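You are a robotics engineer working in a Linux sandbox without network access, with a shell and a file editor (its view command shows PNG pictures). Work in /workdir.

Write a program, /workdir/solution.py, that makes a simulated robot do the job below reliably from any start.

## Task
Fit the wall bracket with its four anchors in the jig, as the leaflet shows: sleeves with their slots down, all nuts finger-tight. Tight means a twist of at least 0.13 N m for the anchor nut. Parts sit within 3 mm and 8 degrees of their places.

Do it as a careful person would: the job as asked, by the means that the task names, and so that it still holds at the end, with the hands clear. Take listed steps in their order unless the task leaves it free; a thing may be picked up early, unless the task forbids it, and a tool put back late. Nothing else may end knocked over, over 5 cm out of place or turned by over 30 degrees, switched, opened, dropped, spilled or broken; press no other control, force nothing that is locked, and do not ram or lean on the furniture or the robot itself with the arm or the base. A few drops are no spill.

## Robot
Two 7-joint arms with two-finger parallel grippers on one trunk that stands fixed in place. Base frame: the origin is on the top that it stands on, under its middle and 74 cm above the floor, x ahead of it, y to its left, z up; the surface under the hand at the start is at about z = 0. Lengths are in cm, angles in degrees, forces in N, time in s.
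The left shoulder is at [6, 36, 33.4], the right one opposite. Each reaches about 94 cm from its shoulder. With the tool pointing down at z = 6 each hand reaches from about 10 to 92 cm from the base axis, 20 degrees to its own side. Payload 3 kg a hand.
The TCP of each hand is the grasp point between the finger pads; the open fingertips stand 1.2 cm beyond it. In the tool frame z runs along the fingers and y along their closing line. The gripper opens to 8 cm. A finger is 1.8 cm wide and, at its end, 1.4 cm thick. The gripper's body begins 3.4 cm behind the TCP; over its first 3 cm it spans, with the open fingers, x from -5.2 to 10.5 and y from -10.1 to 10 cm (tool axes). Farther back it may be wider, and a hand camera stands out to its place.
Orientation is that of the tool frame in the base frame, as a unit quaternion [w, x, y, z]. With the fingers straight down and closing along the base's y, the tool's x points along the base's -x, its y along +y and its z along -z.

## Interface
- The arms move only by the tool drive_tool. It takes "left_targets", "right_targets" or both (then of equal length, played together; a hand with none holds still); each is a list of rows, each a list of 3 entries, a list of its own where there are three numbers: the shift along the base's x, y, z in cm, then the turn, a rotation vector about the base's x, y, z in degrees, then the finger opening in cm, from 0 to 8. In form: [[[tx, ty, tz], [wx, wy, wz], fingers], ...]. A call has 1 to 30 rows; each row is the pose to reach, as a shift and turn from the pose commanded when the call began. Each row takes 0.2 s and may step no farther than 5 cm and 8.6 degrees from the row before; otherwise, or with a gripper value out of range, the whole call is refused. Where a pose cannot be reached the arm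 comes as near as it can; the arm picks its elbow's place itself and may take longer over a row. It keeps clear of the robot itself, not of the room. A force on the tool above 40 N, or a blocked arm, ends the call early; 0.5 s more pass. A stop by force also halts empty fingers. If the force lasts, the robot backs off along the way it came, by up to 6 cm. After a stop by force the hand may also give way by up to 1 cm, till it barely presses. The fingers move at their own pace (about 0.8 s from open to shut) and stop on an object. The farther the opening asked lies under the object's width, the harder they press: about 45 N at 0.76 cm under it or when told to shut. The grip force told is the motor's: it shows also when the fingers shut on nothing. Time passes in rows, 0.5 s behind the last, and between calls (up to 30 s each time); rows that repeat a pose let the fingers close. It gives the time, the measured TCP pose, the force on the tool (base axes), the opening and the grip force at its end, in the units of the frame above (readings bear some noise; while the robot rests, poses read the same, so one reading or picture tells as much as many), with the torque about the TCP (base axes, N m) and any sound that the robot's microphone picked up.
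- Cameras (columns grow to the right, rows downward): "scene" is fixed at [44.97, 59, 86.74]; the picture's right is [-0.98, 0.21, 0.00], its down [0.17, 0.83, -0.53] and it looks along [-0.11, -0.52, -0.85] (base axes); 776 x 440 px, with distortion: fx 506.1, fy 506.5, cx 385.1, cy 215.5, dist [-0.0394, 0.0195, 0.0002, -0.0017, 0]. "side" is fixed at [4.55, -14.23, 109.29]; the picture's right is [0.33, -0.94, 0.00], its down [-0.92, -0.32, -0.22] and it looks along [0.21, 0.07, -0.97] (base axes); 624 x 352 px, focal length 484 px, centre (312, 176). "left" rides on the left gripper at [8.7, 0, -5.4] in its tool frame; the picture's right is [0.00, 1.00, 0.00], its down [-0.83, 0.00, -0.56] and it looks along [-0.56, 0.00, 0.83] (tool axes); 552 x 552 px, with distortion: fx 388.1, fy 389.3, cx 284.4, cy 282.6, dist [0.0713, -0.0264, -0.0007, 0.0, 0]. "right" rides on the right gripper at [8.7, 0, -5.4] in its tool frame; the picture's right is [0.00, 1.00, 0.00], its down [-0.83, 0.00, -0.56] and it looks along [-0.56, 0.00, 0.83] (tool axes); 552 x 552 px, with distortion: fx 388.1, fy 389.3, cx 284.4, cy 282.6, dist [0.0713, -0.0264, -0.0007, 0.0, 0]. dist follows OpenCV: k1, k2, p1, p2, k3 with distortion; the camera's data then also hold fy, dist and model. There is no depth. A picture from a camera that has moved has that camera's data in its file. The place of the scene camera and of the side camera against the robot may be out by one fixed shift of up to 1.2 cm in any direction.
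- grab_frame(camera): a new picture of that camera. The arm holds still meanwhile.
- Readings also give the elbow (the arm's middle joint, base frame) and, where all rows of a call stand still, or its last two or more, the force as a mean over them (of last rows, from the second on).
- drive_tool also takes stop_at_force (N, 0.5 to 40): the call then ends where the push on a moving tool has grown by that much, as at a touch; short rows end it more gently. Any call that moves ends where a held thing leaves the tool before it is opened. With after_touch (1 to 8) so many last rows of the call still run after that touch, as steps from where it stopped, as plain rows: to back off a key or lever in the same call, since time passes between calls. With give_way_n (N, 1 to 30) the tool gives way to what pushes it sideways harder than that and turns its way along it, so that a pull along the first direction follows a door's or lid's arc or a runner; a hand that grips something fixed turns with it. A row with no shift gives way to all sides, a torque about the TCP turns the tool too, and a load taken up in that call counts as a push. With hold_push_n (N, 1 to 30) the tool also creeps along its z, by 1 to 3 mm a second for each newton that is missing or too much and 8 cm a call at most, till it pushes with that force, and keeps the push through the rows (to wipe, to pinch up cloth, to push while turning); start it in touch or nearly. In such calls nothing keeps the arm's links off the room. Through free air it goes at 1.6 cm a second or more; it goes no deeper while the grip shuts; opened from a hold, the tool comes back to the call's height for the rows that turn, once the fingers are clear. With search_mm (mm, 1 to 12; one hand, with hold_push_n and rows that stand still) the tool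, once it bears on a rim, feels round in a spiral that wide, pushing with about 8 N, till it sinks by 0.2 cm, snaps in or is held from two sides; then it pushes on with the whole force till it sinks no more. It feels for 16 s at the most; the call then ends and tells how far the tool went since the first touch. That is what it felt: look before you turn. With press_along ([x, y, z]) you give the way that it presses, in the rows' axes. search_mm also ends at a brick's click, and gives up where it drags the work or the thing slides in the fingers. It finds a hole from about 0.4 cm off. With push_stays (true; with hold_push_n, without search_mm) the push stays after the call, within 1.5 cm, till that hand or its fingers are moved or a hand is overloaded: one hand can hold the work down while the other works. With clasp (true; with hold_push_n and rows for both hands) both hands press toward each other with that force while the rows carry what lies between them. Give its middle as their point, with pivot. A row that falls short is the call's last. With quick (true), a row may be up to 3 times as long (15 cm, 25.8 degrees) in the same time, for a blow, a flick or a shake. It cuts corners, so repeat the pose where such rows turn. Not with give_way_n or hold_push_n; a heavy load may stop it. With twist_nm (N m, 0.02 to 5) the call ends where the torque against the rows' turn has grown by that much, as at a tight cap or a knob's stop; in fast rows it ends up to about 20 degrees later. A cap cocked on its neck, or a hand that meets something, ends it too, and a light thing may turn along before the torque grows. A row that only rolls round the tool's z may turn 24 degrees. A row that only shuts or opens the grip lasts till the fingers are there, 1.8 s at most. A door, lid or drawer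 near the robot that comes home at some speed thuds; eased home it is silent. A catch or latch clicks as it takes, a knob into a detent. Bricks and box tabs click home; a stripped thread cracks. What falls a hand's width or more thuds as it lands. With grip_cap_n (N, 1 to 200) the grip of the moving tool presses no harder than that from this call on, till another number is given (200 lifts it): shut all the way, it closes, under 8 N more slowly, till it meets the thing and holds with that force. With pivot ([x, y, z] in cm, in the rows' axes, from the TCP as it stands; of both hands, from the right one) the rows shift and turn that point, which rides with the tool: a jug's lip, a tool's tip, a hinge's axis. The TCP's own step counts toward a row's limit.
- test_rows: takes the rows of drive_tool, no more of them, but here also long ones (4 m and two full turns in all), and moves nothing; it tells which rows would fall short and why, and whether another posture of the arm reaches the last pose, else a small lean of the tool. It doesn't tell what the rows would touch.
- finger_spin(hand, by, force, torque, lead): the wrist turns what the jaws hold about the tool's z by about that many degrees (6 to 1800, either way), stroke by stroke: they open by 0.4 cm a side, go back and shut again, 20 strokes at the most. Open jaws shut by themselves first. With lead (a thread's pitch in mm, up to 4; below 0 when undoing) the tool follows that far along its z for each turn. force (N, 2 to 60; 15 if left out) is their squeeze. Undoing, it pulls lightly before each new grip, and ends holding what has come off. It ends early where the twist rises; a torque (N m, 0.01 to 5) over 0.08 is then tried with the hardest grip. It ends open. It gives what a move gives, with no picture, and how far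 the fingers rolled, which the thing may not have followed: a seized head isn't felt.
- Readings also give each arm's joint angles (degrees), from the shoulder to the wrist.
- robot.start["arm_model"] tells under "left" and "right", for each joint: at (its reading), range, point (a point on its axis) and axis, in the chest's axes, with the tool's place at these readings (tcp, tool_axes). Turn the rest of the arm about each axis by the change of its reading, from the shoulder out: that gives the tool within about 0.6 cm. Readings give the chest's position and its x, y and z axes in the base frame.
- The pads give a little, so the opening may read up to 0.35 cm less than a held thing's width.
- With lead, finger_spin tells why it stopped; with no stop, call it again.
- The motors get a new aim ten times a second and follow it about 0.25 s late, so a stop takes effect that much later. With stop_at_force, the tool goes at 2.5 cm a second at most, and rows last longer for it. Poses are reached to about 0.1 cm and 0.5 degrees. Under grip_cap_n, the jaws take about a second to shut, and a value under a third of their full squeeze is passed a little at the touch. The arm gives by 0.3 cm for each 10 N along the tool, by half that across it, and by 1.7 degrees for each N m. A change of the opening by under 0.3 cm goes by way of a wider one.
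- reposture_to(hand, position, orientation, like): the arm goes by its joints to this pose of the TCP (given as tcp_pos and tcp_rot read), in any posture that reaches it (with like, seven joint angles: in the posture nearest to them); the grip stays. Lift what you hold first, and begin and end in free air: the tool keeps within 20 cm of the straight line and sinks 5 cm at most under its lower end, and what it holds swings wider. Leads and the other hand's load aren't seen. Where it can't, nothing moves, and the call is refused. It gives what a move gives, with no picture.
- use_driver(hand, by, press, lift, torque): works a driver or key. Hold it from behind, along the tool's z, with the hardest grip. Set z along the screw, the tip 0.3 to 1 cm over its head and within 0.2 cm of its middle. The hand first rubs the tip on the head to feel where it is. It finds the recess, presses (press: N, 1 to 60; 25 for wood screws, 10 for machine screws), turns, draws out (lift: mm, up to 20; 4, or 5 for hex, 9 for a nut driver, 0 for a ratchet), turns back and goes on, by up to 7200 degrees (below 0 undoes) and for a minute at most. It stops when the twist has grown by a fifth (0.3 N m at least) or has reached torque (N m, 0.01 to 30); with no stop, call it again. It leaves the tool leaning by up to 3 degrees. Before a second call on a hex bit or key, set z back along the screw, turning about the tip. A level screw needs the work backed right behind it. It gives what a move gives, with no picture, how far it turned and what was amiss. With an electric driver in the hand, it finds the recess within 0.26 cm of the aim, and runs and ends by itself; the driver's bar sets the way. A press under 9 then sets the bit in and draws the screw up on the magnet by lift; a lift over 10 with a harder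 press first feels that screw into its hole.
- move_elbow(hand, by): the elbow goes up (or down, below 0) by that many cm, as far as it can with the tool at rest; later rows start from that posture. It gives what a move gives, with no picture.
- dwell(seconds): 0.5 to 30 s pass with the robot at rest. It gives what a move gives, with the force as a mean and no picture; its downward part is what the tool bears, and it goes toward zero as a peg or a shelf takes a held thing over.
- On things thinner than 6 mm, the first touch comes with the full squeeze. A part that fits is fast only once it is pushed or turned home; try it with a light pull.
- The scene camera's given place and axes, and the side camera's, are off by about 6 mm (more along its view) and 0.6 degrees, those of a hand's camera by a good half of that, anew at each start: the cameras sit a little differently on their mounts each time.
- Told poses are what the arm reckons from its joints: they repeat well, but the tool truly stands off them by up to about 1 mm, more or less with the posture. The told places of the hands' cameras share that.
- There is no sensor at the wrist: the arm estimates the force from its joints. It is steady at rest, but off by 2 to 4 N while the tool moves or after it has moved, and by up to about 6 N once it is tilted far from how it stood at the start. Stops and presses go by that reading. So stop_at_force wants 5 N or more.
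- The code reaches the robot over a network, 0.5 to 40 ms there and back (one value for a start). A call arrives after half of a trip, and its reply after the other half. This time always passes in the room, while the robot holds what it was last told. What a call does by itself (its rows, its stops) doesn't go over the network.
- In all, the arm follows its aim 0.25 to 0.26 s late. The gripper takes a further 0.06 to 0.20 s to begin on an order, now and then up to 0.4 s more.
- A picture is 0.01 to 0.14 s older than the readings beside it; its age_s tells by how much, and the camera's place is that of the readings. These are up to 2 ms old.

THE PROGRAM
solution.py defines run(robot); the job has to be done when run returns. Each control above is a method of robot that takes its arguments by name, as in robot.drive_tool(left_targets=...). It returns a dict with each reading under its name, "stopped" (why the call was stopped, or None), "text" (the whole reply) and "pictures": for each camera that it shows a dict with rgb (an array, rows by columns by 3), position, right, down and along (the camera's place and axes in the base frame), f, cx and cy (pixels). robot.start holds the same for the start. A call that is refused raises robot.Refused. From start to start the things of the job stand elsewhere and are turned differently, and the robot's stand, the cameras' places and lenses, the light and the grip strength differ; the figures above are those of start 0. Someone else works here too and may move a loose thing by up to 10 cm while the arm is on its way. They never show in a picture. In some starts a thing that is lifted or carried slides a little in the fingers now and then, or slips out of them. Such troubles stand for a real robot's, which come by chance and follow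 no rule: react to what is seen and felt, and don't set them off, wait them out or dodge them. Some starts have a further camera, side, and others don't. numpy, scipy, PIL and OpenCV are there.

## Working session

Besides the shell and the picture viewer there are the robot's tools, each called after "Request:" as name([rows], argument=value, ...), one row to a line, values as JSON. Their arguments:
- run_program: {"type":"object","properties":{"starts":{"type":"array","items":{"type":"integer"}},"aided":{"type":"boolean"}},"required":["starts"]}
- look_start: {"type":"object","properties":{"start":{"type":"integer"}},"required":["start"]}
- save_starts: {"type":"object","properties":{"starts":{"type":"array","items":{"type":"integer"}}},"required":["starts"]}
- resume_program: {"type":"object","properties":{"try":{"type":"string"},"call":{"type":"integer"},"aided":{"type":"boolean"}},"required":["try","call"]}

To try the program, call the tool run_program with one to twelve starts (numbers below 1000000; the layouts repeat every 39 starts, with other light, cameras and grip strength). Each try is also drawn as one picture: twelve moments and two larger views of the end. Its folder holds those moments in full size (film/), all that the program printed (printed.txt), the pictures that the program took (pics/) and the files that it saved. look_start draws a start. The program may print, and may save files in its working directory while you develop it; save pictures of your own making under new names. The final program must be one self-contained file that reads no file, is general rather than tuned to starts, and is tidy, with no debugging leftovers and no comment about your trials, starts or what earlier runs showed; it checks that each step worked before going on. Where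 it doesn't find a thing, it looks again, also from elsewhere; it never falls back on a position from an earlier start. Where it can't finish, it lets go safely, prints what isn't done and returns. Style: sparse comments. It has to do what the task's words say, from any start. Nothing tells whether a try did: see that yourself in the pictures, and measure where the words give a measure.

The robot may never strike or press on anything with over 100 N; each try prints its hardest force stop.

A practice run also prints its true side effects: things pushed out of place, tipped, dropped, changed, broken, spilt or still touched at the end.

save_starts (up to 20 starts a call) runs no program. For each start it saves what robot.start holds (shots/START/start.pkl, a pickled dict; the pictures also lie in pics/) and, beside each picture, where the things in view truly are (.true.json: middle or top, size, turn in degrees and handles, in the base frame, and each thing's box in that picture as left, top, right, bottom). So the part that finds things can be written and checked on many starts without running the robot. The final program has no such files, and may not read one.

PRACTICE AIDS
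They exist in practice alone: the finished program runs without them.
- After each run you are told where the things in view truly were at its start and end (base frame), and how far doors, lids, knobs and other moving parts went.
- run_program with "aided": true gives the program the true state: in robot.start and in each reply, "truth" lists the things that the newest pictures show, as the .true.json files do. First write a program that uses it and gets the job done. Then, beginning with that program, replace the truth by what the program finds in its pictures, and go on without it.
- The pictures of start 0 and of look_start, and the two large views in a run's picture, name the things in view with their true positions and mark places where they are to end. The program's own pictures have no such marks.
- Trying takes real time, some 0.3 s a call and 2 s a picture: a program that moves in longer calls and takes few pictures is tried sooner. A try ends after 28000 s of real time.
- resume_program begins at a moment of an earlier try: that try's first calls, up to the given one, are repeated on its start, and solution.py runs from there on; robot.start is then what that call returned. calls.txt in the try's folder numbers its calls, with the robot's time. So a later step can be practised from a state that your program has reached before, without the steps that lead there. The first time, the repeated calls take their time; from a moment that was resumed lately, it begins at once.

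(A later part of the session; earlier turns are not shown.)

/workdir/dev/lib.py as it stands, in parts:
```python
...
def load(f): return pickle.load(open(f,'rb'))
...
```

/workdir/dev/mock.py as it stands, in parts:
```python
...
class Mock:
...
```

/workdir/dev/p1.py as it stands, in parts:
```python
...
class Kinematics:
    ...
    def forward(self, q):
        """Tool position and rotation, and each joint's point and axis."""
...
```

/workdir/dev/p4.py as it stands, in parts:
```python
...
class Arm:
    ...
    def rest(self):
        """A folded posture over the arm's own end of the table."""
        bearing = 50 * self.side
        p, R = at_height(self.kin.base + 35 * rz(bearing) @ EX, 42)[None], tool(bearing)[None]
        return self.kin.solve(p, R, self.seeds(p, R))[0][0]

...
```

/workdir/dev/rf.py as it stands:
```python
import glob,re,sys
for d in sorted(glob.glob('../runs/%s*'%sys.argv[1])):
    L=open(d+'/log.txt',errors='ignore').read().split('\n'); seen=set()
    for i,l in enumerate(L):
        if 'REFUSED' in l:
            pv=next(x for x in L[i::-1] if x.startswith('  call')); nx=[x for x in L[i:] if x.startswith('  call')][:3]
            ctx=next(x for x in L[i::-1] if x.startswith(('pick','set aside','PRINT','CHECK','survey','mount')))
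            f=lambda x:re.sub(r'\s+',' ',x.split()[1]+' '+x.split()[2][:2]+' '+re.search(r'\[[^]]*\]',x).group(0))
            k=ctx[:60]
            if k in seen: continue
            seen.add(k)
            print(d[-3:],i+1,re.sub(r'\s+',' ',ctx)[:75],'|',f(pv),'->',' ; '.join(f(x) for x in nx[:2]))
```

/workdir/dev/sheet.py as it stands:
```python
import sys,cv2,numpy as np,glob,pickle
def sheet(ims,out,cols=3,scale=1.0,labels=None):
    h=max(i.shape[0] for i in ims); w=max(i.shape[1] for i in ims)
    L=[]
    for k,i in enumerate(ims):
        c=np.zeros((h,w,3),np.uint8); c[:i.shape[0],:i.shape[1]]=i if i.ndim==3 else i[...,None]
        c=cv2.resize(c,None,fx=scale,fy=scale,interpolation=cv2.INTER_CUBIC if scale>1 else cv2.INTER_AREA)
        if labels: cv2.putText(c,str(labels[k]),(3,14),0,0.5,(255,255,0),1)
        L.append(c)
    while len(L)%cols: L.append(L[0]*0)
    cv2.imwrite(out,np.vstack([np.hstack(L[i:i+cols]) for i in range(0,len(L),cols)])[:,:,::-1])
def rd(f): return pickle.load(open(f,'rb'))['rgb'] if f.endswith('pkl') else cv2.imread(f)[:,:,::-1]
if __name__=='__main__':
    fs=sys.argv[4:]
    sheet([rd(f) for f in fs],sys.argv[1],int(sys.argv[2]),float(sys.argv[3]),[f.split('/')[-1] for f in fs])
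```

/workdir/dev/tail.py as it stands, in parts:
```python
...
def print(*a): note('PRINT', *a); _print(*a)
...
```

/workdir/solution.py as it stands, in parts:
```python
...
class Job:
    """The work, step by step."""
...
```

```bash
cd /workdir/dev && sed -n 330,600p p6.py; cat p7.py tail.py run_a.py run_r.py mk.sh mkr.sh
```

```text
            self.arm.held = held
        return view

    def release(self):
        self.arm.let_go(self.arm.width + 0.8)
        self.withdraw()

    def set_aside(self):
        """Sets what is held down on a free piece of the table."""
        arm = self.arm
        self.check_load()
        found = self.planner.deposit(arm, arm.held, arm.pose()[0])
        if found is None:
            raise Trouble(f'there is no room to set a {arm.held.kind} down')
        p, R, q = found
        note('set aside', arm.held.kind, p, 'pitch', round(np.degrees(np.arcsin(R[2, 0]))))
        self.travel(q, at_height(p, self.site.height(R, arm.opening, arm.held)), R)
        arm.move(p + 1.8 * UP, R)
        arm.follow([(point, R) for point in steps(p + 1.8 * UP, p - 0.4 * UP, [p[2]])], stop_at_force=6)
        self.site.loose.append(at_rest(arm.held.carried(*arm.pose())))
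        self.release()

    def line_up(self, corner):
        """Brings the held part over its place; gives the tool's pose for letting go."""
        arm, kind = self.arm, self.arm.held.kind
        for looks in range(4):
            found = self.planner.insertion(arm, arm.held, corner)
            if found is None:
                raise Trouble(f'a {kind} cannot be brought to its place as it is held')
            p, R, q = found
            if looks and norm(rotvec(R @ arm.pose()[1].T)) < 12:
                return p, R
            aside = 3.0 if R[2, 0] > 0.2 and kind != 'bolt' else 0.0
            self.travel(q, at_height(p - aside * unit(at_height(R[:, 0], 0)), self.site.height(R, arm.opening, arm.held)), R)
            view = self.check_load()
            self.watch_tips([Tracer(view, solid(arm.held.carried(view.tcp, view.rot)))])
        raise Trouble(f'a {kind} keeps shifting in the fingers')

    def lower(self, corner):
        """Lowers the held part into its place; tells whether it went in."""
        arm, kind = self.arm, self.arm.held.kind
        p, R = self.line_up(corner)
        entry = p + UP * ((SOCKET_TOP if kind == 'bolt' else TIP) + arm.jig[2] - (p + R @ arm.held.pos)[2])
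        arm.move(at_height(p, arm.pose()[0][2]), R)
        arm.settle(entry + 0.45 * UP, R, arm.held.pos)
        here, R = arm.pose()
        beyond = {'bolt': 0.7, 'bracket': 0.5, 'nut': 0.3}.get(kind, 0.0)
        free = arm.follow([(point, R) for point in steps(here, at_height(here, p[2] - beyond), [entry[2], p[2], p[2] - beyond])], stop_at_force=7)
        short = arm.pose()[0][2] - p[2]
        note('  lowered', kind, corner, 'short', round(short, 2), 'off', (arm.pose()[0] - p)[:2])
        if free and beyond > 0.4 and short < 0.15 - beyond:
            return False
        return short < (entry[2] - p[2] - 2.5 if kind == 'sleeve' else 0.33)

    def install(self, corner):
        """Puts the held part in its place."""
        arm, kind = self.arm, self.arm.held.kind
        for _ in range(5):
            if self.lower(corner) and (kind != 'nut' or self.start_nut()):
                break
            self.withdraw()
        else:
            raise Trouble(f'a {kind} did not go into its place')
        checkpoint(self, kind, corner)
        self.site.fitted[kind, corner] = self.site.seat(kind, corner)
        if kind == 'nut':
            self.run_down(at_height(arm.held.carried(*arm.pose()).pos, TIP + arm.jig[2] - 0.2))
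        self.release()
        self.confirm(kind, corner)

    # Nuts

    def start_nut(self):
        """Turns the held nut on the bolt's end; tells whether the thread took it."""
        arm = self.arm
        p, angle = arm.pose()[0], min(290, arm.roll_left(arm.joints(), -1) - 15)
        arm.roll(-angle, arm.held.carried(*arm.pose()).pos, -LEAD * angle / 360 * UP)
        note('  started', angle, 'sank', round(p[2] - arm.pose()[0][2], 3), 'of', round(LEAD * angle / 360, 3))
        return p[2] - arm.pose()[0][2] > 0.5 * LEAD * angle / 360

    def squeeze_nut(self, force):
        if not 1.7 < self.arm.shut(force) < 2.3:
            raise Trouble('a nut is no longer on its bolt')

    def run_down(self, foot):
        """Spins the nut whose foot is at this place down, with so light a grip that the fingers ride over it in the end."""
        arm, lowest_start, force = self.arm, SEAT['nut'] + self.arm.jig[2] + 0.1, SPIN_GRIP
        for _ in range(16):
            arm.let_go(NUT_GAP)
            p, back = arm.pose()[0], np.clip((arm.roll_left(arm.joints(), 1) - 15) // 60 * 60, 0, 300)
            arm.roll(back, p, at_height(foot, max(foot[2], lowest_start) + NUT_HOLD) - p)
            self.squeeze_nut(force)
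            # The stroke ends with the fingers on the corners of a nut that stands still.
            angle = np.clip((arm.roll_left(arm.joints(), -1) - 45) // 60 * 60 + 30, 30, 270)
            sink = LEAD * angle / 360 * UP
            followed = arm.roll(-angle, arm.pose()[0], -sink) and arm.read('finger_gap') < PRIED
            note('  stroke', back, angle, followed, foot, arm.read('finger_gap'), arm.read('grasp_force'), arm.read('ft_force'))
            if followed:
                foot = foot - sink
            elif foot[2] < lowest_start + 0.4:
                return
            else:
                force = TIGHTENING_GRIPS[0]
        raise Trouble('a nut does not come down')

    def tighten(self, corner, force):
        """Turns a nut on until its corners pry the fingers apart against this squeeze."""
        checkpoint(self, 'tighten', corner, force)
        nut = self.site.fitted['nut', corner]
        for near in (False, True):
            arm, q, p, R = self.planner.nut_grip(nut)
            self.use(arm)
            arm.opening = NUT_GAP
            self.travel(q, at_height(p, self.site.height(R, NUT_GAP)), R)
            if not near:
                nut = self.confirm('nut', corner)
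        arm.settle(p + 1.3 * UP, R)
        if not arm.descend(p[2], 0.3) and arm.pose()[0][2] > p[2] + 0.3:
            raise Trouble('the fingers met something on the way to a nut')
        self.squeeze_nut(force)
        for k in range(8):
            arm.roll(-12, arm.pose()[0], step=4)
            note('  tight', corner, force, k, arm.read('finger_gap'), arm.read('grasp_force'), arm.read('wrist_torque'))
            if arm.read('finger_gap') > PRIED:
                self.tightened[corner] = force
                break
        else:
            self.run_down(nut.pos)
        arm.let_go(NUT_GAP)
        self.withdraw()

    # The order of the work

    def move_away(self, parts):
        """Moves one of the parts to a free place; tells whether the hand could get at any."""
        grip = self.planner.best_grip(parts, lambda grip: self.planner.deposit(grip.arm, grip.held, grip.p, grip.part))
        if grip and self.pick(grip):
            self.set_aside()
        return grip is not None

    def free(self, parts):
        """Moves one of the parts, or else something that keeps the hand from them."""
        if self.move_away(parts):
            return True
        movable = [part for part in self.site.loose if part not in parts and (part.kind != 'bolt' or part.lying)]
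        staying = [part for part in self.site.loose if part not in movable] + list(self.site.fitted.values())
        grip = self.planner.best_grip(parts, scenery=staying)
        if grip is None:
            return False
        path = samples(grip.route)
        blockers = [part for part in movable if hand_room(solid(part), path, np.tile(grip.R, (len(path), 1, 1)), grip.gap).min() <= 0]
        self.planner.shunned.append(grip.part.middle)
        return bool(blockers) and self.move_away(blockers)

    def in_the_way(self):
        """The loose parts that the growing assembly would shut in."""
        site, out = self.site, []
        for part in site.loose:
            if part.kind != 'bolt' and not getattr(part, 'cleared', False):
                near = norm(part.middle[:2] - site.jig[:2]) < 24
                limit = 2.2 if part.kind != 'washer' else np.inf
                if site.on_jig(part) or (near and not self.planner.best_grip([part], scenery=site.assembly(part.kind), limit=limit)):
                    out.append(part)
                else:
                    part.cleared = True
        return out

    def advance(self, kind):
        """One more part of the kind goes into the jig, or something is moved to that end."""
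        site, planner = self.site, self.planner
        corner = site.vacant(kind)[0]
        parts = [part for part in site.loose if part.kind == kind]
        if not parts:
            raise Trouble(f'a {kind} was not found')
        blocking = self.in_the_way()
        if blocking and self.free(blocking):
            return
        if any(site.on_jig(part) for part in blocking):
            raise Trouble('no hand can get at a part that lies on the jig')
        for part in blocking:
            part.cleared = True
        grip = planner.best_grip(parts, lambda grip: planner.insertion(grip.arm, grip.held, corner, grip.part), square=kind == 'nut')
        if grip is None:
            if not self.free(parts):
                raise Trouble(f'no hand can get at a {kind}')
        elif self.pick(grip):
            self.install(corner)

    def empty_hand(self):
        arm = self.arm
        if arm.held is None and arm.opening < 0.5:
            arm.fingers(max(arm.read('finger_gap'), arm.width) + 1.0)
        if self.surveys:
            self.withdraw()
        if arm.held is not None:
            self.set_aside()

    def recover(self):
        """Gets the hand out and empty, and takes stock."""
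        self.empty_hand()
        if self.site.fitted:
            self.inspect()
        self.survey()

    def next_step(self):
        """Does the next piece of the work; tells whether there was any."""
        if self.site.due():
            self.advance(self.site.due())
            return True
        for force, corner in itertools.product(TIGHTENING_GRIPS, CROSSWISE):
            if self.tightened.get(corner, 0) < force:
                self.tighten(corner, force)
                return True
        self.inspect()
        return len(self.tightened) < 4

    def assemble(self, step=None):
        troubles, step = 0, step or self.survey
        for _ in range(120):
            try:
                if step() is False:
                    return
                step = self.next_step
            except (Trouble, self.arm.robot.Refused) as trouble:
                troubles, step = troubles + 1, self.recover
                if troubles > 14:
                    raise
                print('Trying again:', trouble)
        raise Trouble('the work makes no headway')

    def undone(self):
        missing = [f'{len(self.site.vacant(kind))} x {kind} not fitted' for kind in KINDS if self.site.vacant(kind)]
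        slack = sum(self.tightened.get(corner, 0) < TIGHTENING_GRIPS[-1] for corner in range(4))
        askew = not missing and norm(self.site.lean.mean(0)) > 0.3
        return missing + [f'{slack} x nut not tightened'] * (slack > 0) + ['the bracket stands askew'] * bool(askew)

    def leave(self):
        """Empties the hand and takes it clear of the work."""
        for step in (self.empty_hand, self.park):
            try:
                step()
            except (Trouble, self.arm.robot.Refused) as trouble:
                print('While clearing the hands:', trouble)


def run(robot):
    job = Job(robot)
    try:
        job.prepare()
        job.assemble()
    except Exception as error:
        print('Giving up:', error)
    job.leave()
    print('Not done: ' + '; '.join(job.undone()) if job.undone() else 'The bracket is fitted and its nuts are tight.')


import pickle, time, traceback, os
np.set_printoptions(precision=2, suppress=True, linewidth=250)
_log = open('log.txt', 'w'); _t0 = time.time(); _S = {'pics': [], 'calls': 0, 'clock': 0}
def note(*a): _log.write(' '.join(map(str, a)) + '\n'); _log.flush()
_print = print
def print(*a): note('PRINT', *a); _print(*a)
Part.__repr__ = lambda s: '<%s %s y%.0f t%.0f s%.2f>' % (s.kind, s.middle, s.yaw, s.tilt, s.score)
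def remarks(r):
    x = [l[:150] for l in r['text'].split('\n') if not l.startswith(('left_', 'right_', 'chest', 'clock', 'left joints', 'right joints', 'taken'))]
    return '#%d %.0fs %s' % (_S['calls'], time.time() - _t0, x or '')
class Spy:
    def __init__(s, robot): s.robot = robot; s.start = robot.start; s.Refused = robot.Refused
    def __getattr__(s, name):
        def call(**kw):
            _S['calls'] += 1
            try: r = getattr(s.robot, name)(**kw)
            except s.robot.Refused as e: note('  REFUSED', name, e); raise
            _S['clock'] = r.get('clock', _S['clock'])
            if name == 'grab_frame':
                job = _S['job']; arm = job.arm; pic = {k: v for k, v in r['pictures'][kw['camera']].items() if k != 'rgb'}
                _S['pics'].append(dict(call=_S['calls'], pic=pic, hand=kw['camera'], tcp=np.array(r.get(arm.hand + '_tcp_pos', arm.pose()[0])), gap=arm.read('finger_gap'), truth=r.get('truth'), held=arm.held and (arm.held.kind, arm.held.pos, arm.held.rot), by=[f.name for f in traceback.extract_stack()[-8:-3]]))
                if r.get('truth') and job.site.jig is not None:
                    T = [t for t in r['truth'] if 'block' not in t['name'] and 'jig' not in t['name'] and (norm(np.array(t['centre'][:2]) - arm.pose()[0][:2]) < 4.5 or 'bracket' in t['name'] and t['centre'][2] > 9) and 'survey' not in _S['pics'][-1]['by']]
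                    if T: note('    TRUTH', *['%s %s y%d t%d' % (t['name'].split()[-1], t['centre'], t['yaw'], t['tilt']) for t in T])
            return r
        return call
def dump(job):
    P = lambda p: (p.kind, p.pos, p.rot, p.score)
    site = job.site
    return dict(jig=site.jig, leaflet=site.leaflet, boards=dict(site.boards), loose=[P(p) for p in site.loose], fitted={k: P(p) for k, p in site.fitted.items()}, lean=site.lean.copy(),
                arms=[dict(offset=a.mount.offset, gain=a.mount.gain, jig=a.jig, held=a.held and P(a.held), width=a.width, cap=a.cap, opening=a.opening, parked=a.parked) for a in job.arms],
                arm=job.arms.index(job.arm), surveys=job.surveys, readings={k: v for k, v in job.arm.readings.items() if k not in ('pictures', 'truth')}, calls=_S['calls'], clock=_S['clock'], way_out=job.way_out, tightened=dict(job.tightened))
def restore(job, d):
    site = job.site; site.jig, site.leaflet, site.lean = d['jig'], d['leaflet'], d['lean']; site.boards.update(d['boards'])
    site.loose = [Part(*p) for p in d['loose']]; site.fitted = {k: Part(*p) for k, p in d['fitted'].items()}
    for a, e in zip(job.arms, d['arms']):
        a.mount.offset, a.mount.gain, a.jig, a.held, a.width, a.opening, a.parked = e['offset'], e['gain'], e['jig'], e['held'] and Part(*e['held']), e['width'], e['opening'], e['parked']
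    for a, e in zip(job.arms, d['arms']): a.cap = e.get('cap', 200)
    job.tightened = d.get('tightened', {})
    job.arm, job.surveys, job.way_out = job.arms[d['arm']], d['surveys'], d['way_out']
def checkpoint(job, *tag):
    _S.setdefault('states', []).append((tag, dump(job))); note('CHECKPOINT', len(_S['states']) - 1, *tag, 'call', _S['calls'], 'clock', _S['clock'])
    save()
def save(): pickle.dump({k: v for k, v in _S.items() if k != 'job'}, open('record.pkl', 'wb'))
_advance = Job.advance
def _adv(self, kind):
    checkpoint(self, 'advance', kind); t = time.process_time(); _advance(self, kind); note('cpu', round(time.process_time() - t, 1))
Job.advance = _adv
def run(robot):
    job = _S['job'] = Job(Spy(robot))
    try:
        job.prepare(); job.assemble()
    except Exception:
        note(traceback.format_exc()); _print(traceback.format_exc()[-200:])
    checkpoint(job, 'end')
    job.leave()
    print('Not done: ' + '; '.join(job.undone()) if job.undone() else 'done')
def run(robot):
    d = pickle.load(open('/workdir/runs/TRY/record.pkl', 'rb'))['states'][STATE][1]
    start = dict(d['readings']); start.update({k: v for k, v in robot.start.items() if k.startswith(HANDS)}); robot.start = start
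    job = _S['job'] = Job(Spy(robot)); restore(job, d); _S['calls'] = d['calls']
    try:
        job.assemble(job.next_step)
    except Exception:
        note(traceback.format_exc()); _print(traceback.format_exc()[-300:])
    checkpoint(job, 'end')
    job.leave()
    print('Not done: ' + '; '.join(job.undone()) if job.undone() else 'done')
#!/bin/sh
cd /workdir/dev; cat p1.py p2.py p3.py p4.py p5.py p6.py tail.py ${1:-run_a.py} > ../solution.py; python3 -c "import ast;ast.parse(open('/workdir/solution.py').read())"; python3 -m pyflakes ../solution.py 2>/dev/null | head
#!/bin/sh
# usage: mkr.sh try state [runfile]
cd /workdir/dev; sed "s/TRY/$1/; s/STATE/$2/" ${3:-run_r.py} > /tmp/run_r.py; ./mk.sh /tmp/run_r.py
```

```bash
cd /workdir/dev && cat lib.py mock.py mm.sh lg.sh lb.sh sum.sh slips.py; ls; ls ../runs | tail -30
```

```text
import pickle,glob,sys,time,json
sys.path.insert(0,'/workdir/dev')
from sheet import sheet
import os
for _f in ('p1','p2','p3','p4','p5','p6'):
    if os.path.exists(f'/workdir/dev/{_f}.py'): exec(compile(open(f'/workdir/dev/{_f}.py').read(),_f+'.py','exec'))
np.set_printoptions(precision=2,suppress=True,linewidth=200)
def load(f): return pickle.load(open(f,'rb'))
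def mkview(f,M):
    p=load(f); h='left' if '_left' in f else 'right'
    v=View(p,p['tcp'][0],p['gap'],M[h]); v.truth=p.get('truth'); v.hand=h; v.file=f; return v
def survey_views(run,pat='*survey.pkl'):
    M={h:Mount() for h in HANDS}; V=[mkview(f,M) for f in sorted(glob.glob(f'{run}/snap_{pat}'))]
    for h in HANDS: balance([v for v in V if v.hand==h])
    return V,M
def u8(a): return np.clip(np.nan_to_num(a),0,255).astype(np.uint8)
def alltruth(V):
    out=[]
    for v in V:
        for t in v.truth or []:
            if not any(o['name']==t['name'] and norm(np.subtract(o['centre'],t['centre']))<.3 for o in out): out.append(t)
    return out
RUNS=[f'../runs/009_start{s}' for s in (81,82,88,92,97,98,110,111,114,115)]
def calibrated(run,pat='*survey.pkl'):
    V,M=survey_views(run,pat); jig,off=load('/workdir/dev/cal009.pkl')[run]
    for h in HANDS: M[h].offset=off[h]
    for v in V: v.update()
    return V,jig
def overlay(v,part,model=None,half=None,zoom=6):
    model=model or EDGES[part.kind]; e=model((v.pos-part.pos)@part.rot); px=v.project(e[:,:3]@part.rot.T+part.pos)
    c=((px.max(0)+px.min(0))/2); half=half or int((px.max(0)-px.min(0)).max()/2+8); zoom=400/(2*half)
    A=np.array([[zoom,0,200-zoom*c[0]],[0,zoom,200-zoom*c[1]]]); im=cv2.warpAffine(u8(v.image()*1.2),A,(400,400),flags=cv2.INTER_CUBIC)
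    for p in px@A[:,:2].T+A[:,2]: cv2.circle(im,(int(round(p[0]*4)),int(round(p[1]*4))),5,(255,0,255),-1,cv2.LINE_AA,2)
    return im
NAME={'anchor nut':'nut','anchor washer':'washer','slotted sleeve':'sleeve','anchor bolt':'bolt','wall bracket':'bracket'}
BASES=[(np.array([6.44,36]),8.0),(np.array([6.44,-36]),8.0),(np.array([.6,0]),6.0)]
VERBOSE=True
def note(*a):
    if VERBOSE: print(*a)
def remarks(r): return ''
def checkpoint(*a): pass
Part.__repr__ = lambda s: '<%s %s y%.0f t%.0f s%.2f>' % (s.kind, s.middle, s.yaw, s.tilt, s.score)
_src=open('/workdir/dev/tail.py').read(); exec(_src[_src.index('def restore'):_src.index('def checkpoint')])
def runview(run,i,state=-1):
    r=load(f'/workdir/runs/{run}/record.pkl'); p=r['pics'][i]; st=r['states'][state][1]
    fs=sorted([f for f in glob.glob(f'/workdir/runs/{run}/pics/*.png') if not os.path.basename(f).startswith('000_')],key=lambda f:int(os.path.basename(f).split('_')[0]))
    M=Mount(); a=st['arms'][HANDS.index(p['hand'])]; M.offset,M.gain=a['offset'],a['gain']
    v=View(dict(p['pic'],rgb=cv2.imread(fs[i])[...,::-1].copy()),p['tcp'],p['gap'],M); v.rec=p; v.file=fs[i]; v.state=st
    return v
def tiles(ims,n=4,f='/workdir/dev/v.png'):
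    ims=list(ims)
    while len(ims)%n: ims.append(ims[0]*0)
    cv2.imwrite(f,np.vstack([np.hstack(ims[i:i+n]) for i in range(0,len(ims),n)])[...,::-1])
def views_of(run,pred,state=-1):
    d='/workdir/runs/'+run; r=load(d+'/record.pkl'); st=r['states'][state][1]
    fs=sorted([f for f in glob.glob(f'{d}/pics/*.png') if not os.path.basename(f).startswith('000_')],key=lambda f:int(os.path.basename(f).split('_')[0]))
    M={}
    for h,a in zip(HANDS,st['arms']): M[h]=Mount(); M[h].offset,M[h].gain=a['offset'].copy(),a['gain']
    return st,[(p,View(dict(p['pic'],rgb=cv2.imread(f)[...,::-1].copy()),p['tcp'],p['gap'],M[p['hand']])) for p,f in zip(r['pics'],fs) if pred(p)]
def runs(n): return [d.split('/')[-1] for d in sorted(glob.glob(f'/workdir/runs/{n}*'))]
from lib import *
import lib
START=load('/workdir/shots/39/start.pkl')
class Mock:
    class Refused(Exception): pass
    def __init__(s):
        s.start=dict(START); s.r={k:v for k,v in START.items() if k.startswith(HANDS)}; s.t=0; s.job=None; s.n=0
    def arm(s,h): return s.job.arms[HANDS.index(h)]
    def put(s,h,p,R,q):
        s.r[h+'_tcp_pos']=list(p); s.r[h+'_tcp_rot']=list(np.roll(Rotation.from_matrix(R).as_quat(),1)); s.r[h+'_joint angles']=list(q)
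    def reply(s,**k): s.n+=1; return dict(s.r,clock=round(s.t,1),stopped=None,text='',**k)
    def drive_tool(s,**kw):
        h='left' if 'left_targets' in kw else 'right'; rows=kw[h+'_targets']; a=s.arm(h); p0,R0=a.pose(); q=a.joints(); assert 1<=len(rows)<=30,len(rows)
        pp,pR=p0,R0
        for sh,w,g in rows:
            p,R=p0+sh,turn(w,1)@R0
            if kw.get('stop_at_force')==6: p[2]=max(p[2],lowest(R,2))
            assert norm(p-pp)<=5 and (norm(rotvec(R@pR.T))<=8.6 or norm(R[:,2]-pR[:,2])<.01),(norm(p-pp),norm(rotvec(R@pR.T))); pp,pR=p,R
            qq,ok=a.kin.solve(p[None],R[None],q,14,0); q=qq[0]
            if not ok[0]: print('   MOCK unreachable',p,q)
        s.t+=.2*len(rows)+.5; s.put(h,p,R,q)
        s.r[h+'_finger_gap']=g if g>0 else (s.width if a.held is None else a.width)
        if g==0 and a.cap<200: s.r[h+'_finger_gap']=2.1 if len(rows)>1 and p[2]<10.95 else 1.88
        return dict(s.reply(),stopped='touch' if kw.get('stop_at_force') in (6,7) else None)
    def reposture_to(s,hand,position,orientation,like):
        s.t+=1+np.abs(s.arm(hand).joints()-like).max()/50
        s.R=getattr(s,'R',0)+1; s.put(hand,position,Rotation.from_quat(np.roll(orientation,-1)).as_matrix(),like); return s.reply()
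    def test_rows(s,**k): return dict(text='every row is in reach')
def simulate(d,verbose=False):
    m=Mock(); job=m.job=Job(m); site=job.site
    site.jig,site.leaflet=d['jig'],d['leaflet']; site.boards.update(d['boards']); site.loose=[Part(*p) for p in d['loose']]
    for a in job.arms:
        a.jig=site.jig; job.arm=a; job.park()
    job.survey=lambda:None; job.surveys=1
    if not os.environ.get('R'): job.recover=getattr(Job,'stop',lambda s:(_ for _ in ()).throw(KeyError)).__get__(job)
    ap=job.approach
    def approach(grip): m.width=grip.width; return ap(grip)
    job.approach=approach
    t=time.time()
    try: job.assemble(); job.leave(); res='ok'
    except (Trouble,KeyError) as e: res='FAIL '+str(e)
    return res,'sim %.0f calls %d swings %d cpu %.0f'%(m.t,m.n,m.R,time.time()-t)
Arm.look=lambda s:None
lib.Tracer=lambda *a:None
lib.slot_side=lambda *a:1
lib.recognise=lambda tr,part,reach:Part(part.kind,part.pos,part.rot,.9)
Job.check_load=lambda s:type('V',(),dict(tcp=s.arm.pose()[0],rot=s.arm.pose()[1]))
Job.watch_tips=lambda s,t:None
Job.confirm=lambda s,k,c:s.site.seat(k,c)
Job.inspect=lambda s:None
def _note(*a):
    if str(a[0]).startswith(('pick','set aside','  travel')) or os.environ.get('V'): print(*a)
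lib.note=_note
if __name__=='__main__':
    D=load('sites.pkl')
    for k in (map(int,sys.argv[1:]) if sys.argv[1:] else D):
        print('=====',k); print(k,*simulate(D[k]))
#!/bin/bash
L=("$@"); n=${#L[@]}; h=$(( (n+1)/2 ))
(timeout 280 python3 -u mock.py ${L[@]:0:$h} > m1.txt 2>&1 &  timeout 280 python3 -u mock.py ${L[@]:$h} > m2.txt 2>&1; wait); cat m1.txt m2.txt | sed 's/cost \([0-9.]*\).*/c\1/; s/ s0\...>/>/' | grep -v "pitch 0 c[01]\|pitch -\?[12]0 c[01]" | cut -c1-150 | awk '/=====/{n=0} !/MOCK/ || n++<2' | grep "${G:-.}"
#!/bin/bash
# lg.sh run from to [all]
sed -n "$2,$3p" /workdir/runs/$1/log.txt | if [ -z "$4" ]; then grep -av "^  call\|^  test\|^cpu"; else grep -av "^  test\|^cpu\|grab_frame"; fi | sed "s/'head pan[^]]*\]',\?//; s/'stops so far[^']*',\?//; s/  */ /g; s/\[ /[/g; s/ \[\]$//; s/ call //; s/drive_tool/dr/; s/reposture_to/rp/; s/; the commanded pose.*//; s/the force on the tool changed by as much as was asked/touch/; s/ \(#[0-9]*\) [0-9]*s/ \1/" | cut -c1-${W:-200}
#!/bin/bash
# brief log: lb.sh run from to
F='s/bracket \[[^]]* 11.1\] y[-0-9]* t0 \?//; s/sleeve \[[^]]* 5.8\] y[-0-9]* t[0-9]* \?//g; s/bolt \[[^]]* 5.9\] y[-0-9]* t0 \?//g; s/ \[[-0-9., ]*\] \[[-0-9. ]*\] #/ #/; s/grid.*//'
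W=400 ./lg.sh $1 $2 $3 all | grep -av "^ tip" | sed "$F" | grep -av "^ TRUTH *$" | cut -c1-${C:-170}
#!/bin/bash
# brief digest of runs
for d in /workdir/runs/$1*; do echo "== $(basename $d) L$(( ${d##*start} % 39 )) $(grep -a "CHECKPOINT" $d/log.txt | tail -1 | cut -d' ' -f2-)"; grep -an "^PRINT\|REFUSED\|passed its limit\|Error" $d/log.txt | sed 's/  call \([a-z]*\) [a-z_]* \([0-9.]*\) \(\[[^]]*\]\).*passed its limit at \([0-9]*\).*/ FORCE \4 \1 t=\2 \3/; s/PRINT//; s/Trying again: //' | cut -c1-140; done
import glob,re,sys
for d in sorted(sum([glob.glob('../runs/%s*'%a) for a in sys.argv[1:]],[])):
    try: L=open(d+'/log.txt',errors='ignore').read().split('\n')
    except: continue
    for i,l in enumerate(L):
        if l.startswith('PRINT') and 'slipped' in l:
            k=max(j for j in range(i) if L[j].startswith('pick')); C=[x for x in L[k:i] if x.startswith('  call') and 'grab' not in x]
            def f(x):
                m=re.match(r'\s*call \w+ (\w+) (\S+) \[([^]]*)\] (\S+) (\S+)',x); return m.group(1)[:2],float(m.group(2)),[round(float(v)) for v in m.group(3).split()],float(m.group(4)),float(m.group(5))
            C=[f(x) for x in C]; g=next((j for j,c in enumerate(C) if c[4]>10),0)
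            sv=next((x for x in L[i:] if x.startswith('survey')),''); kind=l.split()[4]
            P=[re.sub(r'\s+',' ',p) for p in re.findall(r'<%s ([^>]*)>'%kind,sv)]
            print(d[8:],kind,'dt %.1f'%(C[-1][1]-C[g][1]),'moves',len(C)-1-g,C[-1][0],C[g][2],'->',C[-1][2],[p for p in P if not re.search(r' t[01] ',p)])
addsites.py
base0.py
cal009.pkl
e1.py
e2.py
e3.py
e4.py
e5.py
e6.py
e7.py
e8.py
k1.py
ko.pkl
ko.py
ko2.py
lay.py
lb.sh
lg.sh
lib.py
m1.py
m1.txt
m2.txt
mk.sh
mkr.sh
mksites.py
mm.sh
mock.py
mont.py
p1.py
p2.py
p3.py
p4.py
p5.py
p6.py
p7.py
rf.py
run_a.py
run_p.py
run_r.py
run_x.py
sheet.py
sites.pkl
slips.py
sum.sh
t.py
t2.py
t_col.py
t_hb.py
t_inf.py
t_roll.py
t_slot.py
t_sv.py
tail.py
tips.pkl
truth.py
ts.py
v.png
v0.py
v4.py
w4.py
why.py
014_start196
014_start197
014_start200
014_start201
014_start202
014_start203
014_start204
014_start206
014_start207
014_start208
014_start210
014_start211
015_start203
016_start212
016_start213
016_start216
016_start217
017_start216
018_start218
018_start219
018_start220
018_start221
018_start222
018_start223
018_start224
018_start225
018_start226
018_start251
018_start252
018_start256
```

View /workdir/start0/pics/000_scene.png

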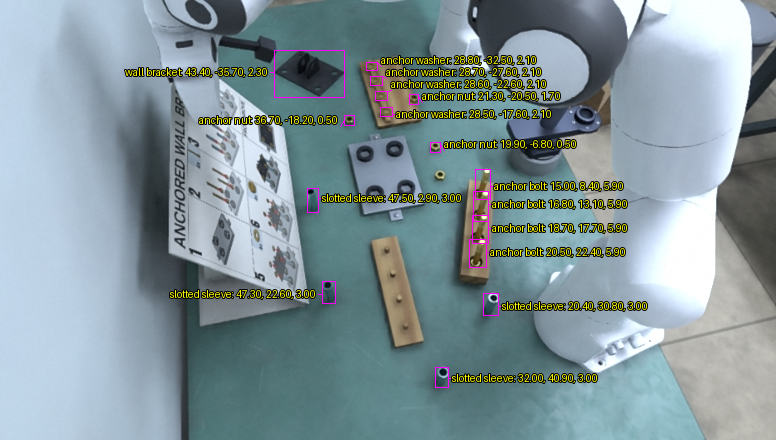

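```bash
cd /workdir/dev && ./sum.sh 018 | grep -av REFUSED | cut -c1-150; python3 rf.py 018 | cut -c1-260 | head -50
```

```text
== 018_start218 L23 135 end call 1096 clock 1747.5
1789: Not done: 1 x nut not fitted; 4 x nut not tightened
== 018_start219 L24 46 end call 792 clock 1227.8
1233: done
== 018_start220 L25 7 end call 206 clock 328.4
220: a pose was out of reach
227: a pose was out of reach
234: a pose was out of reach
241: a pose was out of reach
248: a pose was out of reach
255: a pose was out of reach
262: a pose was out of reach
269: a pose was out of reach
276: a pose was out of reach
283: a pose was out of reach
290: a pose was out of reach
297: a pose was out of reach
304: a pose was out of reach
311: a pose was out of reach
354: While clearing the hands: a pose was out of reach
358: Not done: 2 x bolt not fitted; 4 x sleeve not fitted; 1 x bracket not fitted; 4 x washer not fitted; 4 x nut not fitted; 4 x nut not ti
== 018_start221 L26 54 end call 1160 clock 1695.9
394: a sleeve did not go into its place
607: a sleeve cannot be brought to its place as it is held
1370: no hand can get at a nut on its bolt
1422: no hand can get at a nut on its bolt
1570: no hand can get at a nut on its bolt
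1639: no hand can get at a nut on its bolt
1693: no hand can get at a nut on its bolt
1786: done
== 018_start222 L27 46 end call 768 clock 1141.1
1211: done
== 018_start223 L28 48 end call 1137 clock 1577.8
89: a nut is no longer where it was
210: a bolt slipped out of the fingers
356: a bolt is no longer where it was
567: a bolt did not go into its place
1061: a washer slipped out of the fingers
1115: a washer was not found
1168: a washer was not found
1296: a nut did not go into its place
1365: a washer was not found
1418: a washer was not found
1471: a washer was not found
1524: a washer was not found
1577: a washer was not found
1630: a washer was not found
1704: Not done: 1 x washer not fitted; 4 x nut not fitted; 4 x nut not tightened
== 018_start224 L29 55 end call 1140 clock 1674.8
359: a bolt slipped out of the fingers
447: a bolt is no longer where it was
598: a sleeve cannot be brought to its place as it is held
1101: a washer did not go into its place
1762: While clearing the hands: an arm could not be turned out of the way
1763: done
== 018_start225 L30 56 end call 1233 clock 1824.3
91: a sleeve slipped out of the fingers
551: a sleeve did not go into its place
1031: a nut keeps shifting in the fingers
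1289: a nut does not come down
1501: no hand can get at a nut on its bolt
1617: no hand can get at a nut on its bolt
1670: no hand can get at a nut on its bolt
1723: no hand can get at a nut on its bolt
1858: done
== 018_start226 L31 48 end call 1063 clock 1519.0
381: a sleeve did not go into its place
783: a washer did not go into its place
954: a washer slipped out of the fingers
1025: a washer slipped out of the fingers
1645: done
== 018_start251 L17 57 end call 1175 clock 1700.0
121: a bolt slipped out of the fingers
793: a nut slipped out of the fingers
975: a nut slipped out of the fingers
1212: a nut is no longer on its bolt
1285: a nut slipped out of the fingers
1356: a nut slipped out of the fingers
1453: a nut slipped out of the fingers
1774: done
== 018_start252 L18 48 end call 858 clock 1286.6
378: an arm could not be turned out of the way
1345: done
== 018_start256 L22 49 end call 948 clock 1453.3
193: a bolt cannot be brought to its place as it is held
1049: a nut slipped out of the fingers
1481: done
218 108 pick right <bolt [23.73 34.82 5.88] y0 t0 s0.53> yaw -180 pitch 0 cost 0.95 | right re [ 30.78 -11.26 41.96] -> right dr [23.68 34.8 21.52] ; right gr [23.68 34.8 21.52]
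218 147 pick right <bolt [26.69 38.84 5.83] y-0 t0 s0.50> yaw -240 pitch 0 cost 0.4 | right dr [35.19 13.24 17.66] -> right re [ 30.82 -11.22 41.98] ; right dr [27.12 38.29 22.21]
218 273 pick right <bolt [26.69 38.84 5.83] y-0 t0 s0.50> yaw -180 pitch 0 cost 1.6 | right dr [28.94 13.3 17.86] -> right re [ 30.79 -11.3 41.94] ; right dr [27.11 38.53 22.17]
218 281 pick right <bolt [26.69 38.84 5.83] y-0 t0 s0.50> yaw -216 pitch 0 cost 2.8 | right dr [27.14 38.51 22.2 ] -> right re [ 30.79 -11.23 42.01] ; right dr [27.14 38.38 22.17]
218 1040 pick left <nut [ 8.47 -8.79 0.36] y34 t0 s0.81> yaw -246 pitch 0 cost 3.23  | left re [28.55 62.82 41.99] -> left re [30.75 11.24 41.99] ; left dr [ 9.36 -8.6 17.97]
219 133 pick right <bolt [26.98 36.85 5.73] y0 t0 s0.59> yaw 48 pitch 0 cost 0.35 [ | right dr [37.97 -7.86 17.58] -> right re [ 30.73 -11.26 42.05] ; right dr [27.02 36.88 21.43]
219 213 pick right <bolt [26.35 46.85 5.8 ] y0 t0 s0.59> yaw 72 pitch -20 cost 1.81 | right dr [35.24 12.77 17.88] -> right re [ 30.76 -11.3 42. ] ; right dr [29.25 44.04 25.37]
219 465 pick right <sleeve [19.2 38. 2.95] y-0 t0 s0.64> yaw -168 pitch -20 cost 3. | right re [ 30.75 -11.23 42.02] -> right dr [20.13 37.35 19.34] ; right dr [20.16 37.34 19.36]
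220 138 pick right <bolt [27.87 35.83 5.77] y0 t0 s0.52> yaw 36 pitch 0 cost 0.19 [ | right dr [35.26 18.22 17.64] -> right re [ 30.77 -11.3 41.99] ; right dr [27.89 35.93 21.5 ]
220 195 pick right <bolt [28.28 40.81 5.78] y0 t0 s0.54> yaw 36 pitch 0 cost 0.81 [ | right dr [35.12 7.77 17.6 ] -> right re [ 30.79 -11.22 42.01] ; right dr [29.2 40.09 23. ]
220 203 pick right <bolt [28.68 45.77 5.82] y0 t0 s0.50> yaw 72 pitch -20 cost 1.81 | right dr [29.22 40.08 23.02] -> right re [ 30.74 -11.21 42.01] ; right dr [28.64 45.63 21.47]
221 200 pick right <bolt [22.24 35.39 5.9 ] y0 t0 s0.47> yaw -204 pitch 0 cost 1.15 | right dr [35.25 12.95 17.61] -> right re [ 30.72 -11.2 42.02] ; right dr [22.31 35.37 21.48]
221 692 pick right <sleeve [ 38.3 -37.98 0.81] y-116 t90 s0.50> yaw -116 pitch 42 c | right dr [ 37.39 -39.79 17.95] -> right re [ 30.81 -11.24 42.02] ; right re [29.01 2.07 21.76]
223 130 pick right <bolt [26.14 36.17 5.82] y0 t0 s0.54> yaw 36 pitch 0 cost 1.03 [ | right re [ 28.54 -62.81 42.02] -> right re [ 30.73 -11.2 41.96] ; right dr [26.15 36.16 21.52]
223 170 pick right <bolt [25.82 41.18 5.8 ] y0 t0 s0.50> yaw 36 pitch 0 cost 0.67 [ | right dr [34.96 23.32 17.66] -> right re [ 30.78 -11.29 41.96] ; right dr [28.5 39.03 25.48]
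223 178 pick right <bolt [25.44 46.19 5.76] y0 t0 s0.53> yaw 72 pitch -20 cost 1.85 | right dr [28.53 39.02 25.5 ] -> right re [ 30.7 -11.27 41.98] ; right dr [29.12 42.35 26.22]
223 186 pick right <bolt [25.82 41.18 5.8 ] y0 t0 s0.50> yaw 60 pitch 0 cost 1.81 [ | right dr [29.14 42.33 26.24] -> right dr [29.14 42.33 26.24] ; right dr [29.14 42.33 26.24]
223 407 pick right <bolt [25.52 46.2 5.87] y0 t0 s0.46> yaw -108 pitch 20 cost 3.07 | right gr [ 23.11 -32.97 30.66] -> right re [ 30.84 -11.25 42. ] ; right dr [28.6 42.97 25.51]
223 415 pick right <bolt [25.82 41.17 5.79] y0 t0 s0.54> yaw -108 pitch 0 cost 3.02 | right dr [28.65 42.95 25.55] -> right dr [28.65 42.95 25.55] ; right dr [28.65 42.95 25.55]
224 109 pick right <bolt [24.97 38.48 5.87] y0 t0 s0.50> yaw -216 pitch 0 cost 0.4  | right dr [41.97 2.18 17.59] -> right re [ 30.8 -11.25 41.96] ; right dr [26.41 37.04 23.67]
224 118 pick right <bolt [24.97 38.48 5.87] y0 t0 s0.50> yaw 48 pitch 0 cost 1.63 [ | right re [ 30.77 -11.24 42.04] -> right dr [26.15 37.39 23.1 ] ; right dr [26.17 37.39 23.14]
224 124 pick right <bolt [24.29 43.43 5.89] y0 t0 s0.57> yaw -36 pitch 20 cost 1.73 | right dr [26.17 37.39 23.14] -> right re [ 30.81 -11.27 42.01] ; right dr [24.34 43.41 21.38]
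224 166 pick right <bolt [23.66 48.43 5.87] y0 t0 s0.57> yaw 72 pitch -20 cost 2.1  | right dr [35.21 23.21 17.84] -> right re [ 30.75 -11.26 41.99] ; right dr [29.47 43.2 28.39]
224 1761 CHECKPOINT 55 end call 1140 clock 1674.8 | right re [ 28.46 -62.8 42.02] -> 
225 694 pick left <washer [ 24.46 -41.86 2.13] y0 t0 s0.68> yaw -64 pitch 0 cost 1. | left dr [ 31.97 -12.13 20.44] -> left re [30.71 11.26 42.02] ; left dr [ 28.14 -39.23 22.46]
225 748 pick left <washer [ 24.46 -41.86 2.13] y0 t0 s0.68> yaw -240 pitch 0 cost 3 | left dr [35.25 -6.5 20.58] -> left re [30.72 11.18 42.02] ; left dr [ 28.22 -39.17 22.46]
225 756 pick left <washer [ 24.96 -46.83 2.12] y0 t0 s0.73> yaw -264 pitch 20 cost  | left dr [ 28.22 -39.17 22.46] -> left re [30.76 11.29 42.07] ; left dr [ 27.05 -44.8 20.19]
225 764 pick left <washer [ 23.95 -36.89 2.06] y0 t0 s0.69> yaw -240 pitch -10 cost | left dr [ 27.02 -44.77 20.16] -> left dr [ 24.03 -37.04 17.09] ; left gr [ 24.03 -37.04 17.09]
226 210 pick right <bolt [20.93 35.15 5.89] y0 t0 s0.46> yaw -192 pitch -20 cost 1. | right dr [35.22 2.43 17.88] -> right re [ 30.69 -11.22 42.01] ; right dr [21.04 35.11 21.46]
226 249 pick right <bolt [21.15 40.17 5.85] y0 t0 s0.52> yaw -192 pitch -20 cost 1. | right dr [28.7 12.97 17.89] -> right re [ 30.74 -11.31 42.01] ; right dr [21.25 40.21 21.5 ]
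251 200 pick right <bolt [24.47 40.17 5.78] y0 t0 s0.55> yaw 60 pitch 0 cost 0.53 [ | right dr [35.38 13.18 17.64] -> right re [ 30.75 -11.22 41.96] ; right dr [27.7 37.06 26.16]
251 209 pick right <bolt [23.09 35.36 5.79] y0 t0 s0.50> yaw 36 pitch 0 cost 0.7 [7 | right re [ 30.75 -11.2 41.96] -> right dr [24.76 33.55 23.89] ; right dr [24.79 33.53 23.93]
251 253 pick right <bolt [24.47 40.17 5.78] y0 t0 s0.55> yaw -156 pitch 0 cost 1.78 | right dr [35.17 2.81 17.59] -> right re [ 30.79 -11.28 41.98] ; right dr [27.66 37.13 26.08]
251 261 pick right <bolt [23.09 35.36 5.79] y0 t0 s0.50> yaw -156 pitch 0 cost 1.73 | right dr [27.68 37.11 26.1 ] -> right re [ 30.76 -11.31 42.02] ; right dr [24.82 33.62 23.84]
251 269 pick right <bolt [24.47 40.17 5.78] y0 t0 s0.55> yaw -132 pitch 0 cost 2.85 | right dr [24.82 33.61 23.83] -> right dr [24.82 33.61 23.84] ; right dr [24.82 33.61 23.84]
251 275 pick right <bolt [23.09 35.36 5.79] y0 t0 s0.50> yaw -192 pitch 0 cost 2.98 | right dr [24.82 33.61 23.84] -> right dr [23.05 35.36 21.45] ; right gr [23.05 35.36 21.45]
252 206 pick right <bolt [22.92 36.54 5.87] y-0 t0 s0.44> yaw -204 pitch 0 cost 1.0 | right dr [35.31 23.16 17.63] -> right dr [26.64 33.7 20.53] ; right dr [22.84 36.58 21.51]
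252 251 pick right <bolt [21.26 41.24 5.87] y0 t0 s0.46> yaw -12 pitch 30 cost 2.2  | right dr [35.15 12.93 17.6 ] -> right re [ 30.8 -11.27 41.99] ; right dr [24.56 38.6 25.96]
252 377 pick right <sleeve [42.7 26.23 2.98] y0 t0 s0.65> yaw 60 pitch 0 cost 0.91  | left re [28.54 62.79 41.98] -> left dr [28.54 62.8 41.98] ; left re [36.12 15.13 21.02]
256 119 pick right <bolt [19.71 33.44 5.83] y0 t0 s0.52> yaw -192 pitch -20 cost 2. | right re [ 28.49 -62.78 41.96] -> right re [ 30.67 -11.25 42.01] ; right dr [19.85 33.36 21.41]
256 160 pick right <bolt [20.2 38.42 5.9 ] y0 t0 s0.39> yaw -180 pitch -20 cost 2.1 | right dr [30.32 12.62 17.9 ] -> right re [ 30.71 -11.29 42.05] ; right dr [20.85 38.1 22.05]
```

```bash
cd /workdir/dev && cat > t.py <<'E'
from lib import *
P=[];S=[]
for f in sorted(glob.glob('../shots/*/start.pkl')):
    d=load(f); P.append(d['pictures']['scene']['position'])
    if 'side' in d['pictures']: S.append(d['pictures']['side']['position'])
P=np.array(P);S=np.array(S); print(len(P),P.min(0),P.max(0)); print(len(S),S.min(0),S.max(0))
print(P[:12])
from mock import *
m=Mock(); job=m.job=Job(m)
for a in job.arms:
  for T in ([0,-45,0,60,0,100,0],[0,-40,0,70,0,110,0]):
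    q=np.linspace(a.rest(),T,7); p,R,pts,_=a.kin.forward(q); print(a.hand,T,a.rest()); print(np.c_[p,pts[:,3],pts[:,4],R[:,:,2]])
E
python3 t.py
```

```text
40 [-22.53 -90.1   60.2 ] [ 61.97 108.79 103.79]
40 [ -43.02 -115.25   31.47] [ 59.48 115.84 116.33]
[[ 44.97  59.    86.74]
 [ 34.29  76.67  70.23]
 [ 42.58 103.84  88.02]
 [ 15.09  86.69  64.42]
 [ 47.67  75.59 103.79]
 [ 52.17 103.17  77.84]
 [ 30.98  81.87  80.47]
 [ 55.05 -60.05  69.17]
 [ 23.73 -58.13  63.16]
 [ -9.38   0.88  87.38]
 [  9.67  84.86  73.27]
 [ -9.76  -3.14  87.61]]
left [0, -45, 0, 60, 0, 100, 0] [-50.01 -38.21  -0.01 141.24  -0.    76.96  -0.01]
[[ 28.5   62.82  42.    -2.4   26.01  63.33  22.84  56.08  62.7    0.     0.    -1.  ]
 [ 33.66  60.62  53.72  -4.2   26.94  63.07  24.3   52.29  72.4    0.14   0.12  -0.98]
 [ 36.18  55.85  65.49  -5.89  28.19  62.79  22.96  47.16  81.49   0.31   0.2   -0.93]
 [ 35.37  49.7   76.6   -7.42  29.75  62.5   18.56  41.87  89.34   0.49   0.23  -0.84]
 [ 31.07  43.51  86.4   -8.74  31.6   62.21  11.33  37.6   95.43   0.66   0.2   -0.73]
 [ 23.64  38.58  94.35  -9.78  33.7   61.9    1.94  35.41  99.34   0.8    0.12  -0.59]
 [ 13.95  36.   100.01 -10.51  36.01  61.58  -8.54  36.01 100.8    0.91  -0.    -0.42]]
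left [0, -40, 0, 70, 0, 110, 0] [-50.01 -38.21  -0.01 141.24  -0.    76.96  -0.01]
[[ 28.5   62.82  42.    -2.4   26.01  63.33  22.84  56.08  62.7    0.     0.    -1.  ]
 [ 33.22  60.23  51.39  -3.87  27.22  63.26  24.9   52.83  70.93   0.09   0.08  -0.99]
 [ 36.07  55.79  60.69  -5.17  28.66  63.19  24.93  48.46  78.81   0.19   0.13  -0.97]
 [ 36.59  50.27  69.54  -6.26  30.29  63.12  22.68  43.79  85.98   0.31   0.14  -0.94]
 [ 34.61  44.57  77.58  -7.11  32.09  63.05  18.18  39.65  92.13   0.43   0.13  -0.89]
 [ 30.3   39.56  84.5   -7.69  34.01  62.98  11.77  36.85  96.97   0.54   0.08  -0.84]
 [ 24.11  36.    90.07  -7.99  36.01  62.91   4.07  36.   100.28   0.64  -0.    -0.77]]
right [0, -45, 0, 60, 0, 100, 0] [-50.   -38.22   0.   141.24   0.    76.98  -0.  ]
[[ 28.5  -62.8   42.    -2.4  -25.97  63.33  22.84 -56.06  62.71   0.    -0.    -1.  ]
 [ 33.66 -60.6   53.72  -4.2  -26.91  63.06  24.29 -52.27  72.41   0.14  -0.12  -0.98]
 [ 36.18 -55.84  65.49  -5.89 -28.16  62.79  22.95 -47.14  81.49   0.31  -0.2   -0.93]
 [ 35.37 -49.69  76.6   -7.43 -29.72  62.5   18.56 -41.85  89.34   0.49  -0.23  -0.84]
 [ 31.07 -43.5   86.41  -8.74 -31.57  62.2   11.32 -37.58  95.43   0.66  -0.2   -0.73]
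 [ 23.64 -38.58  94.35  -9.78 -33.67  61.9    1.94 -35.4   99.34   0.8   -0.12  -0.59]
 [ 13.95 -35.99 100.02 -10.51 -35.98  61.58  -8.54 -35.99 100.8    0.91  -0.    -0.42]]
right [0, -40, 0, 70, 0, 110, 0] [-50.   -38.22   0.   141.24   0.    76.98  -0.  ]
[[ 28.5  -62.8   42.    -2.4  -25.97  63.33  22.84 -56.06  62.71   0.    -0.    -1.  ]
 [ 33.22 -60.21  51.39  -3.88 -27.19  63.26  24.89 -52.8   70.93   0.09  -0.08  -0.99]
 [ 36.07 -55.77  60.69  -5.17 -28.63  63.19  24.93 -48.44  78.81   0.19  -0.13  -0.97]
 [ 36.59 -50.25  69.54  -6.26 -30.27  63.12  22.67 -43.77  85.98   0.31  -0.14  -0.94]
 [ 34.61 -44.56  77.58  -7.11 -32.06  63.05  18.17 -39.64  92.13   0.43  -0.13  -0.89]
 [ 30.3  -39.55  84.51  -7.69 -33.98  62.98  11.77 -36.84  96.97   0.54  -0.08  -0.84]
 [ 24.12 -35.99  90.08  -7.99 -35.98  62.91   4.07 -35.99 100.28   0.64  -0.    -0.77]]
```

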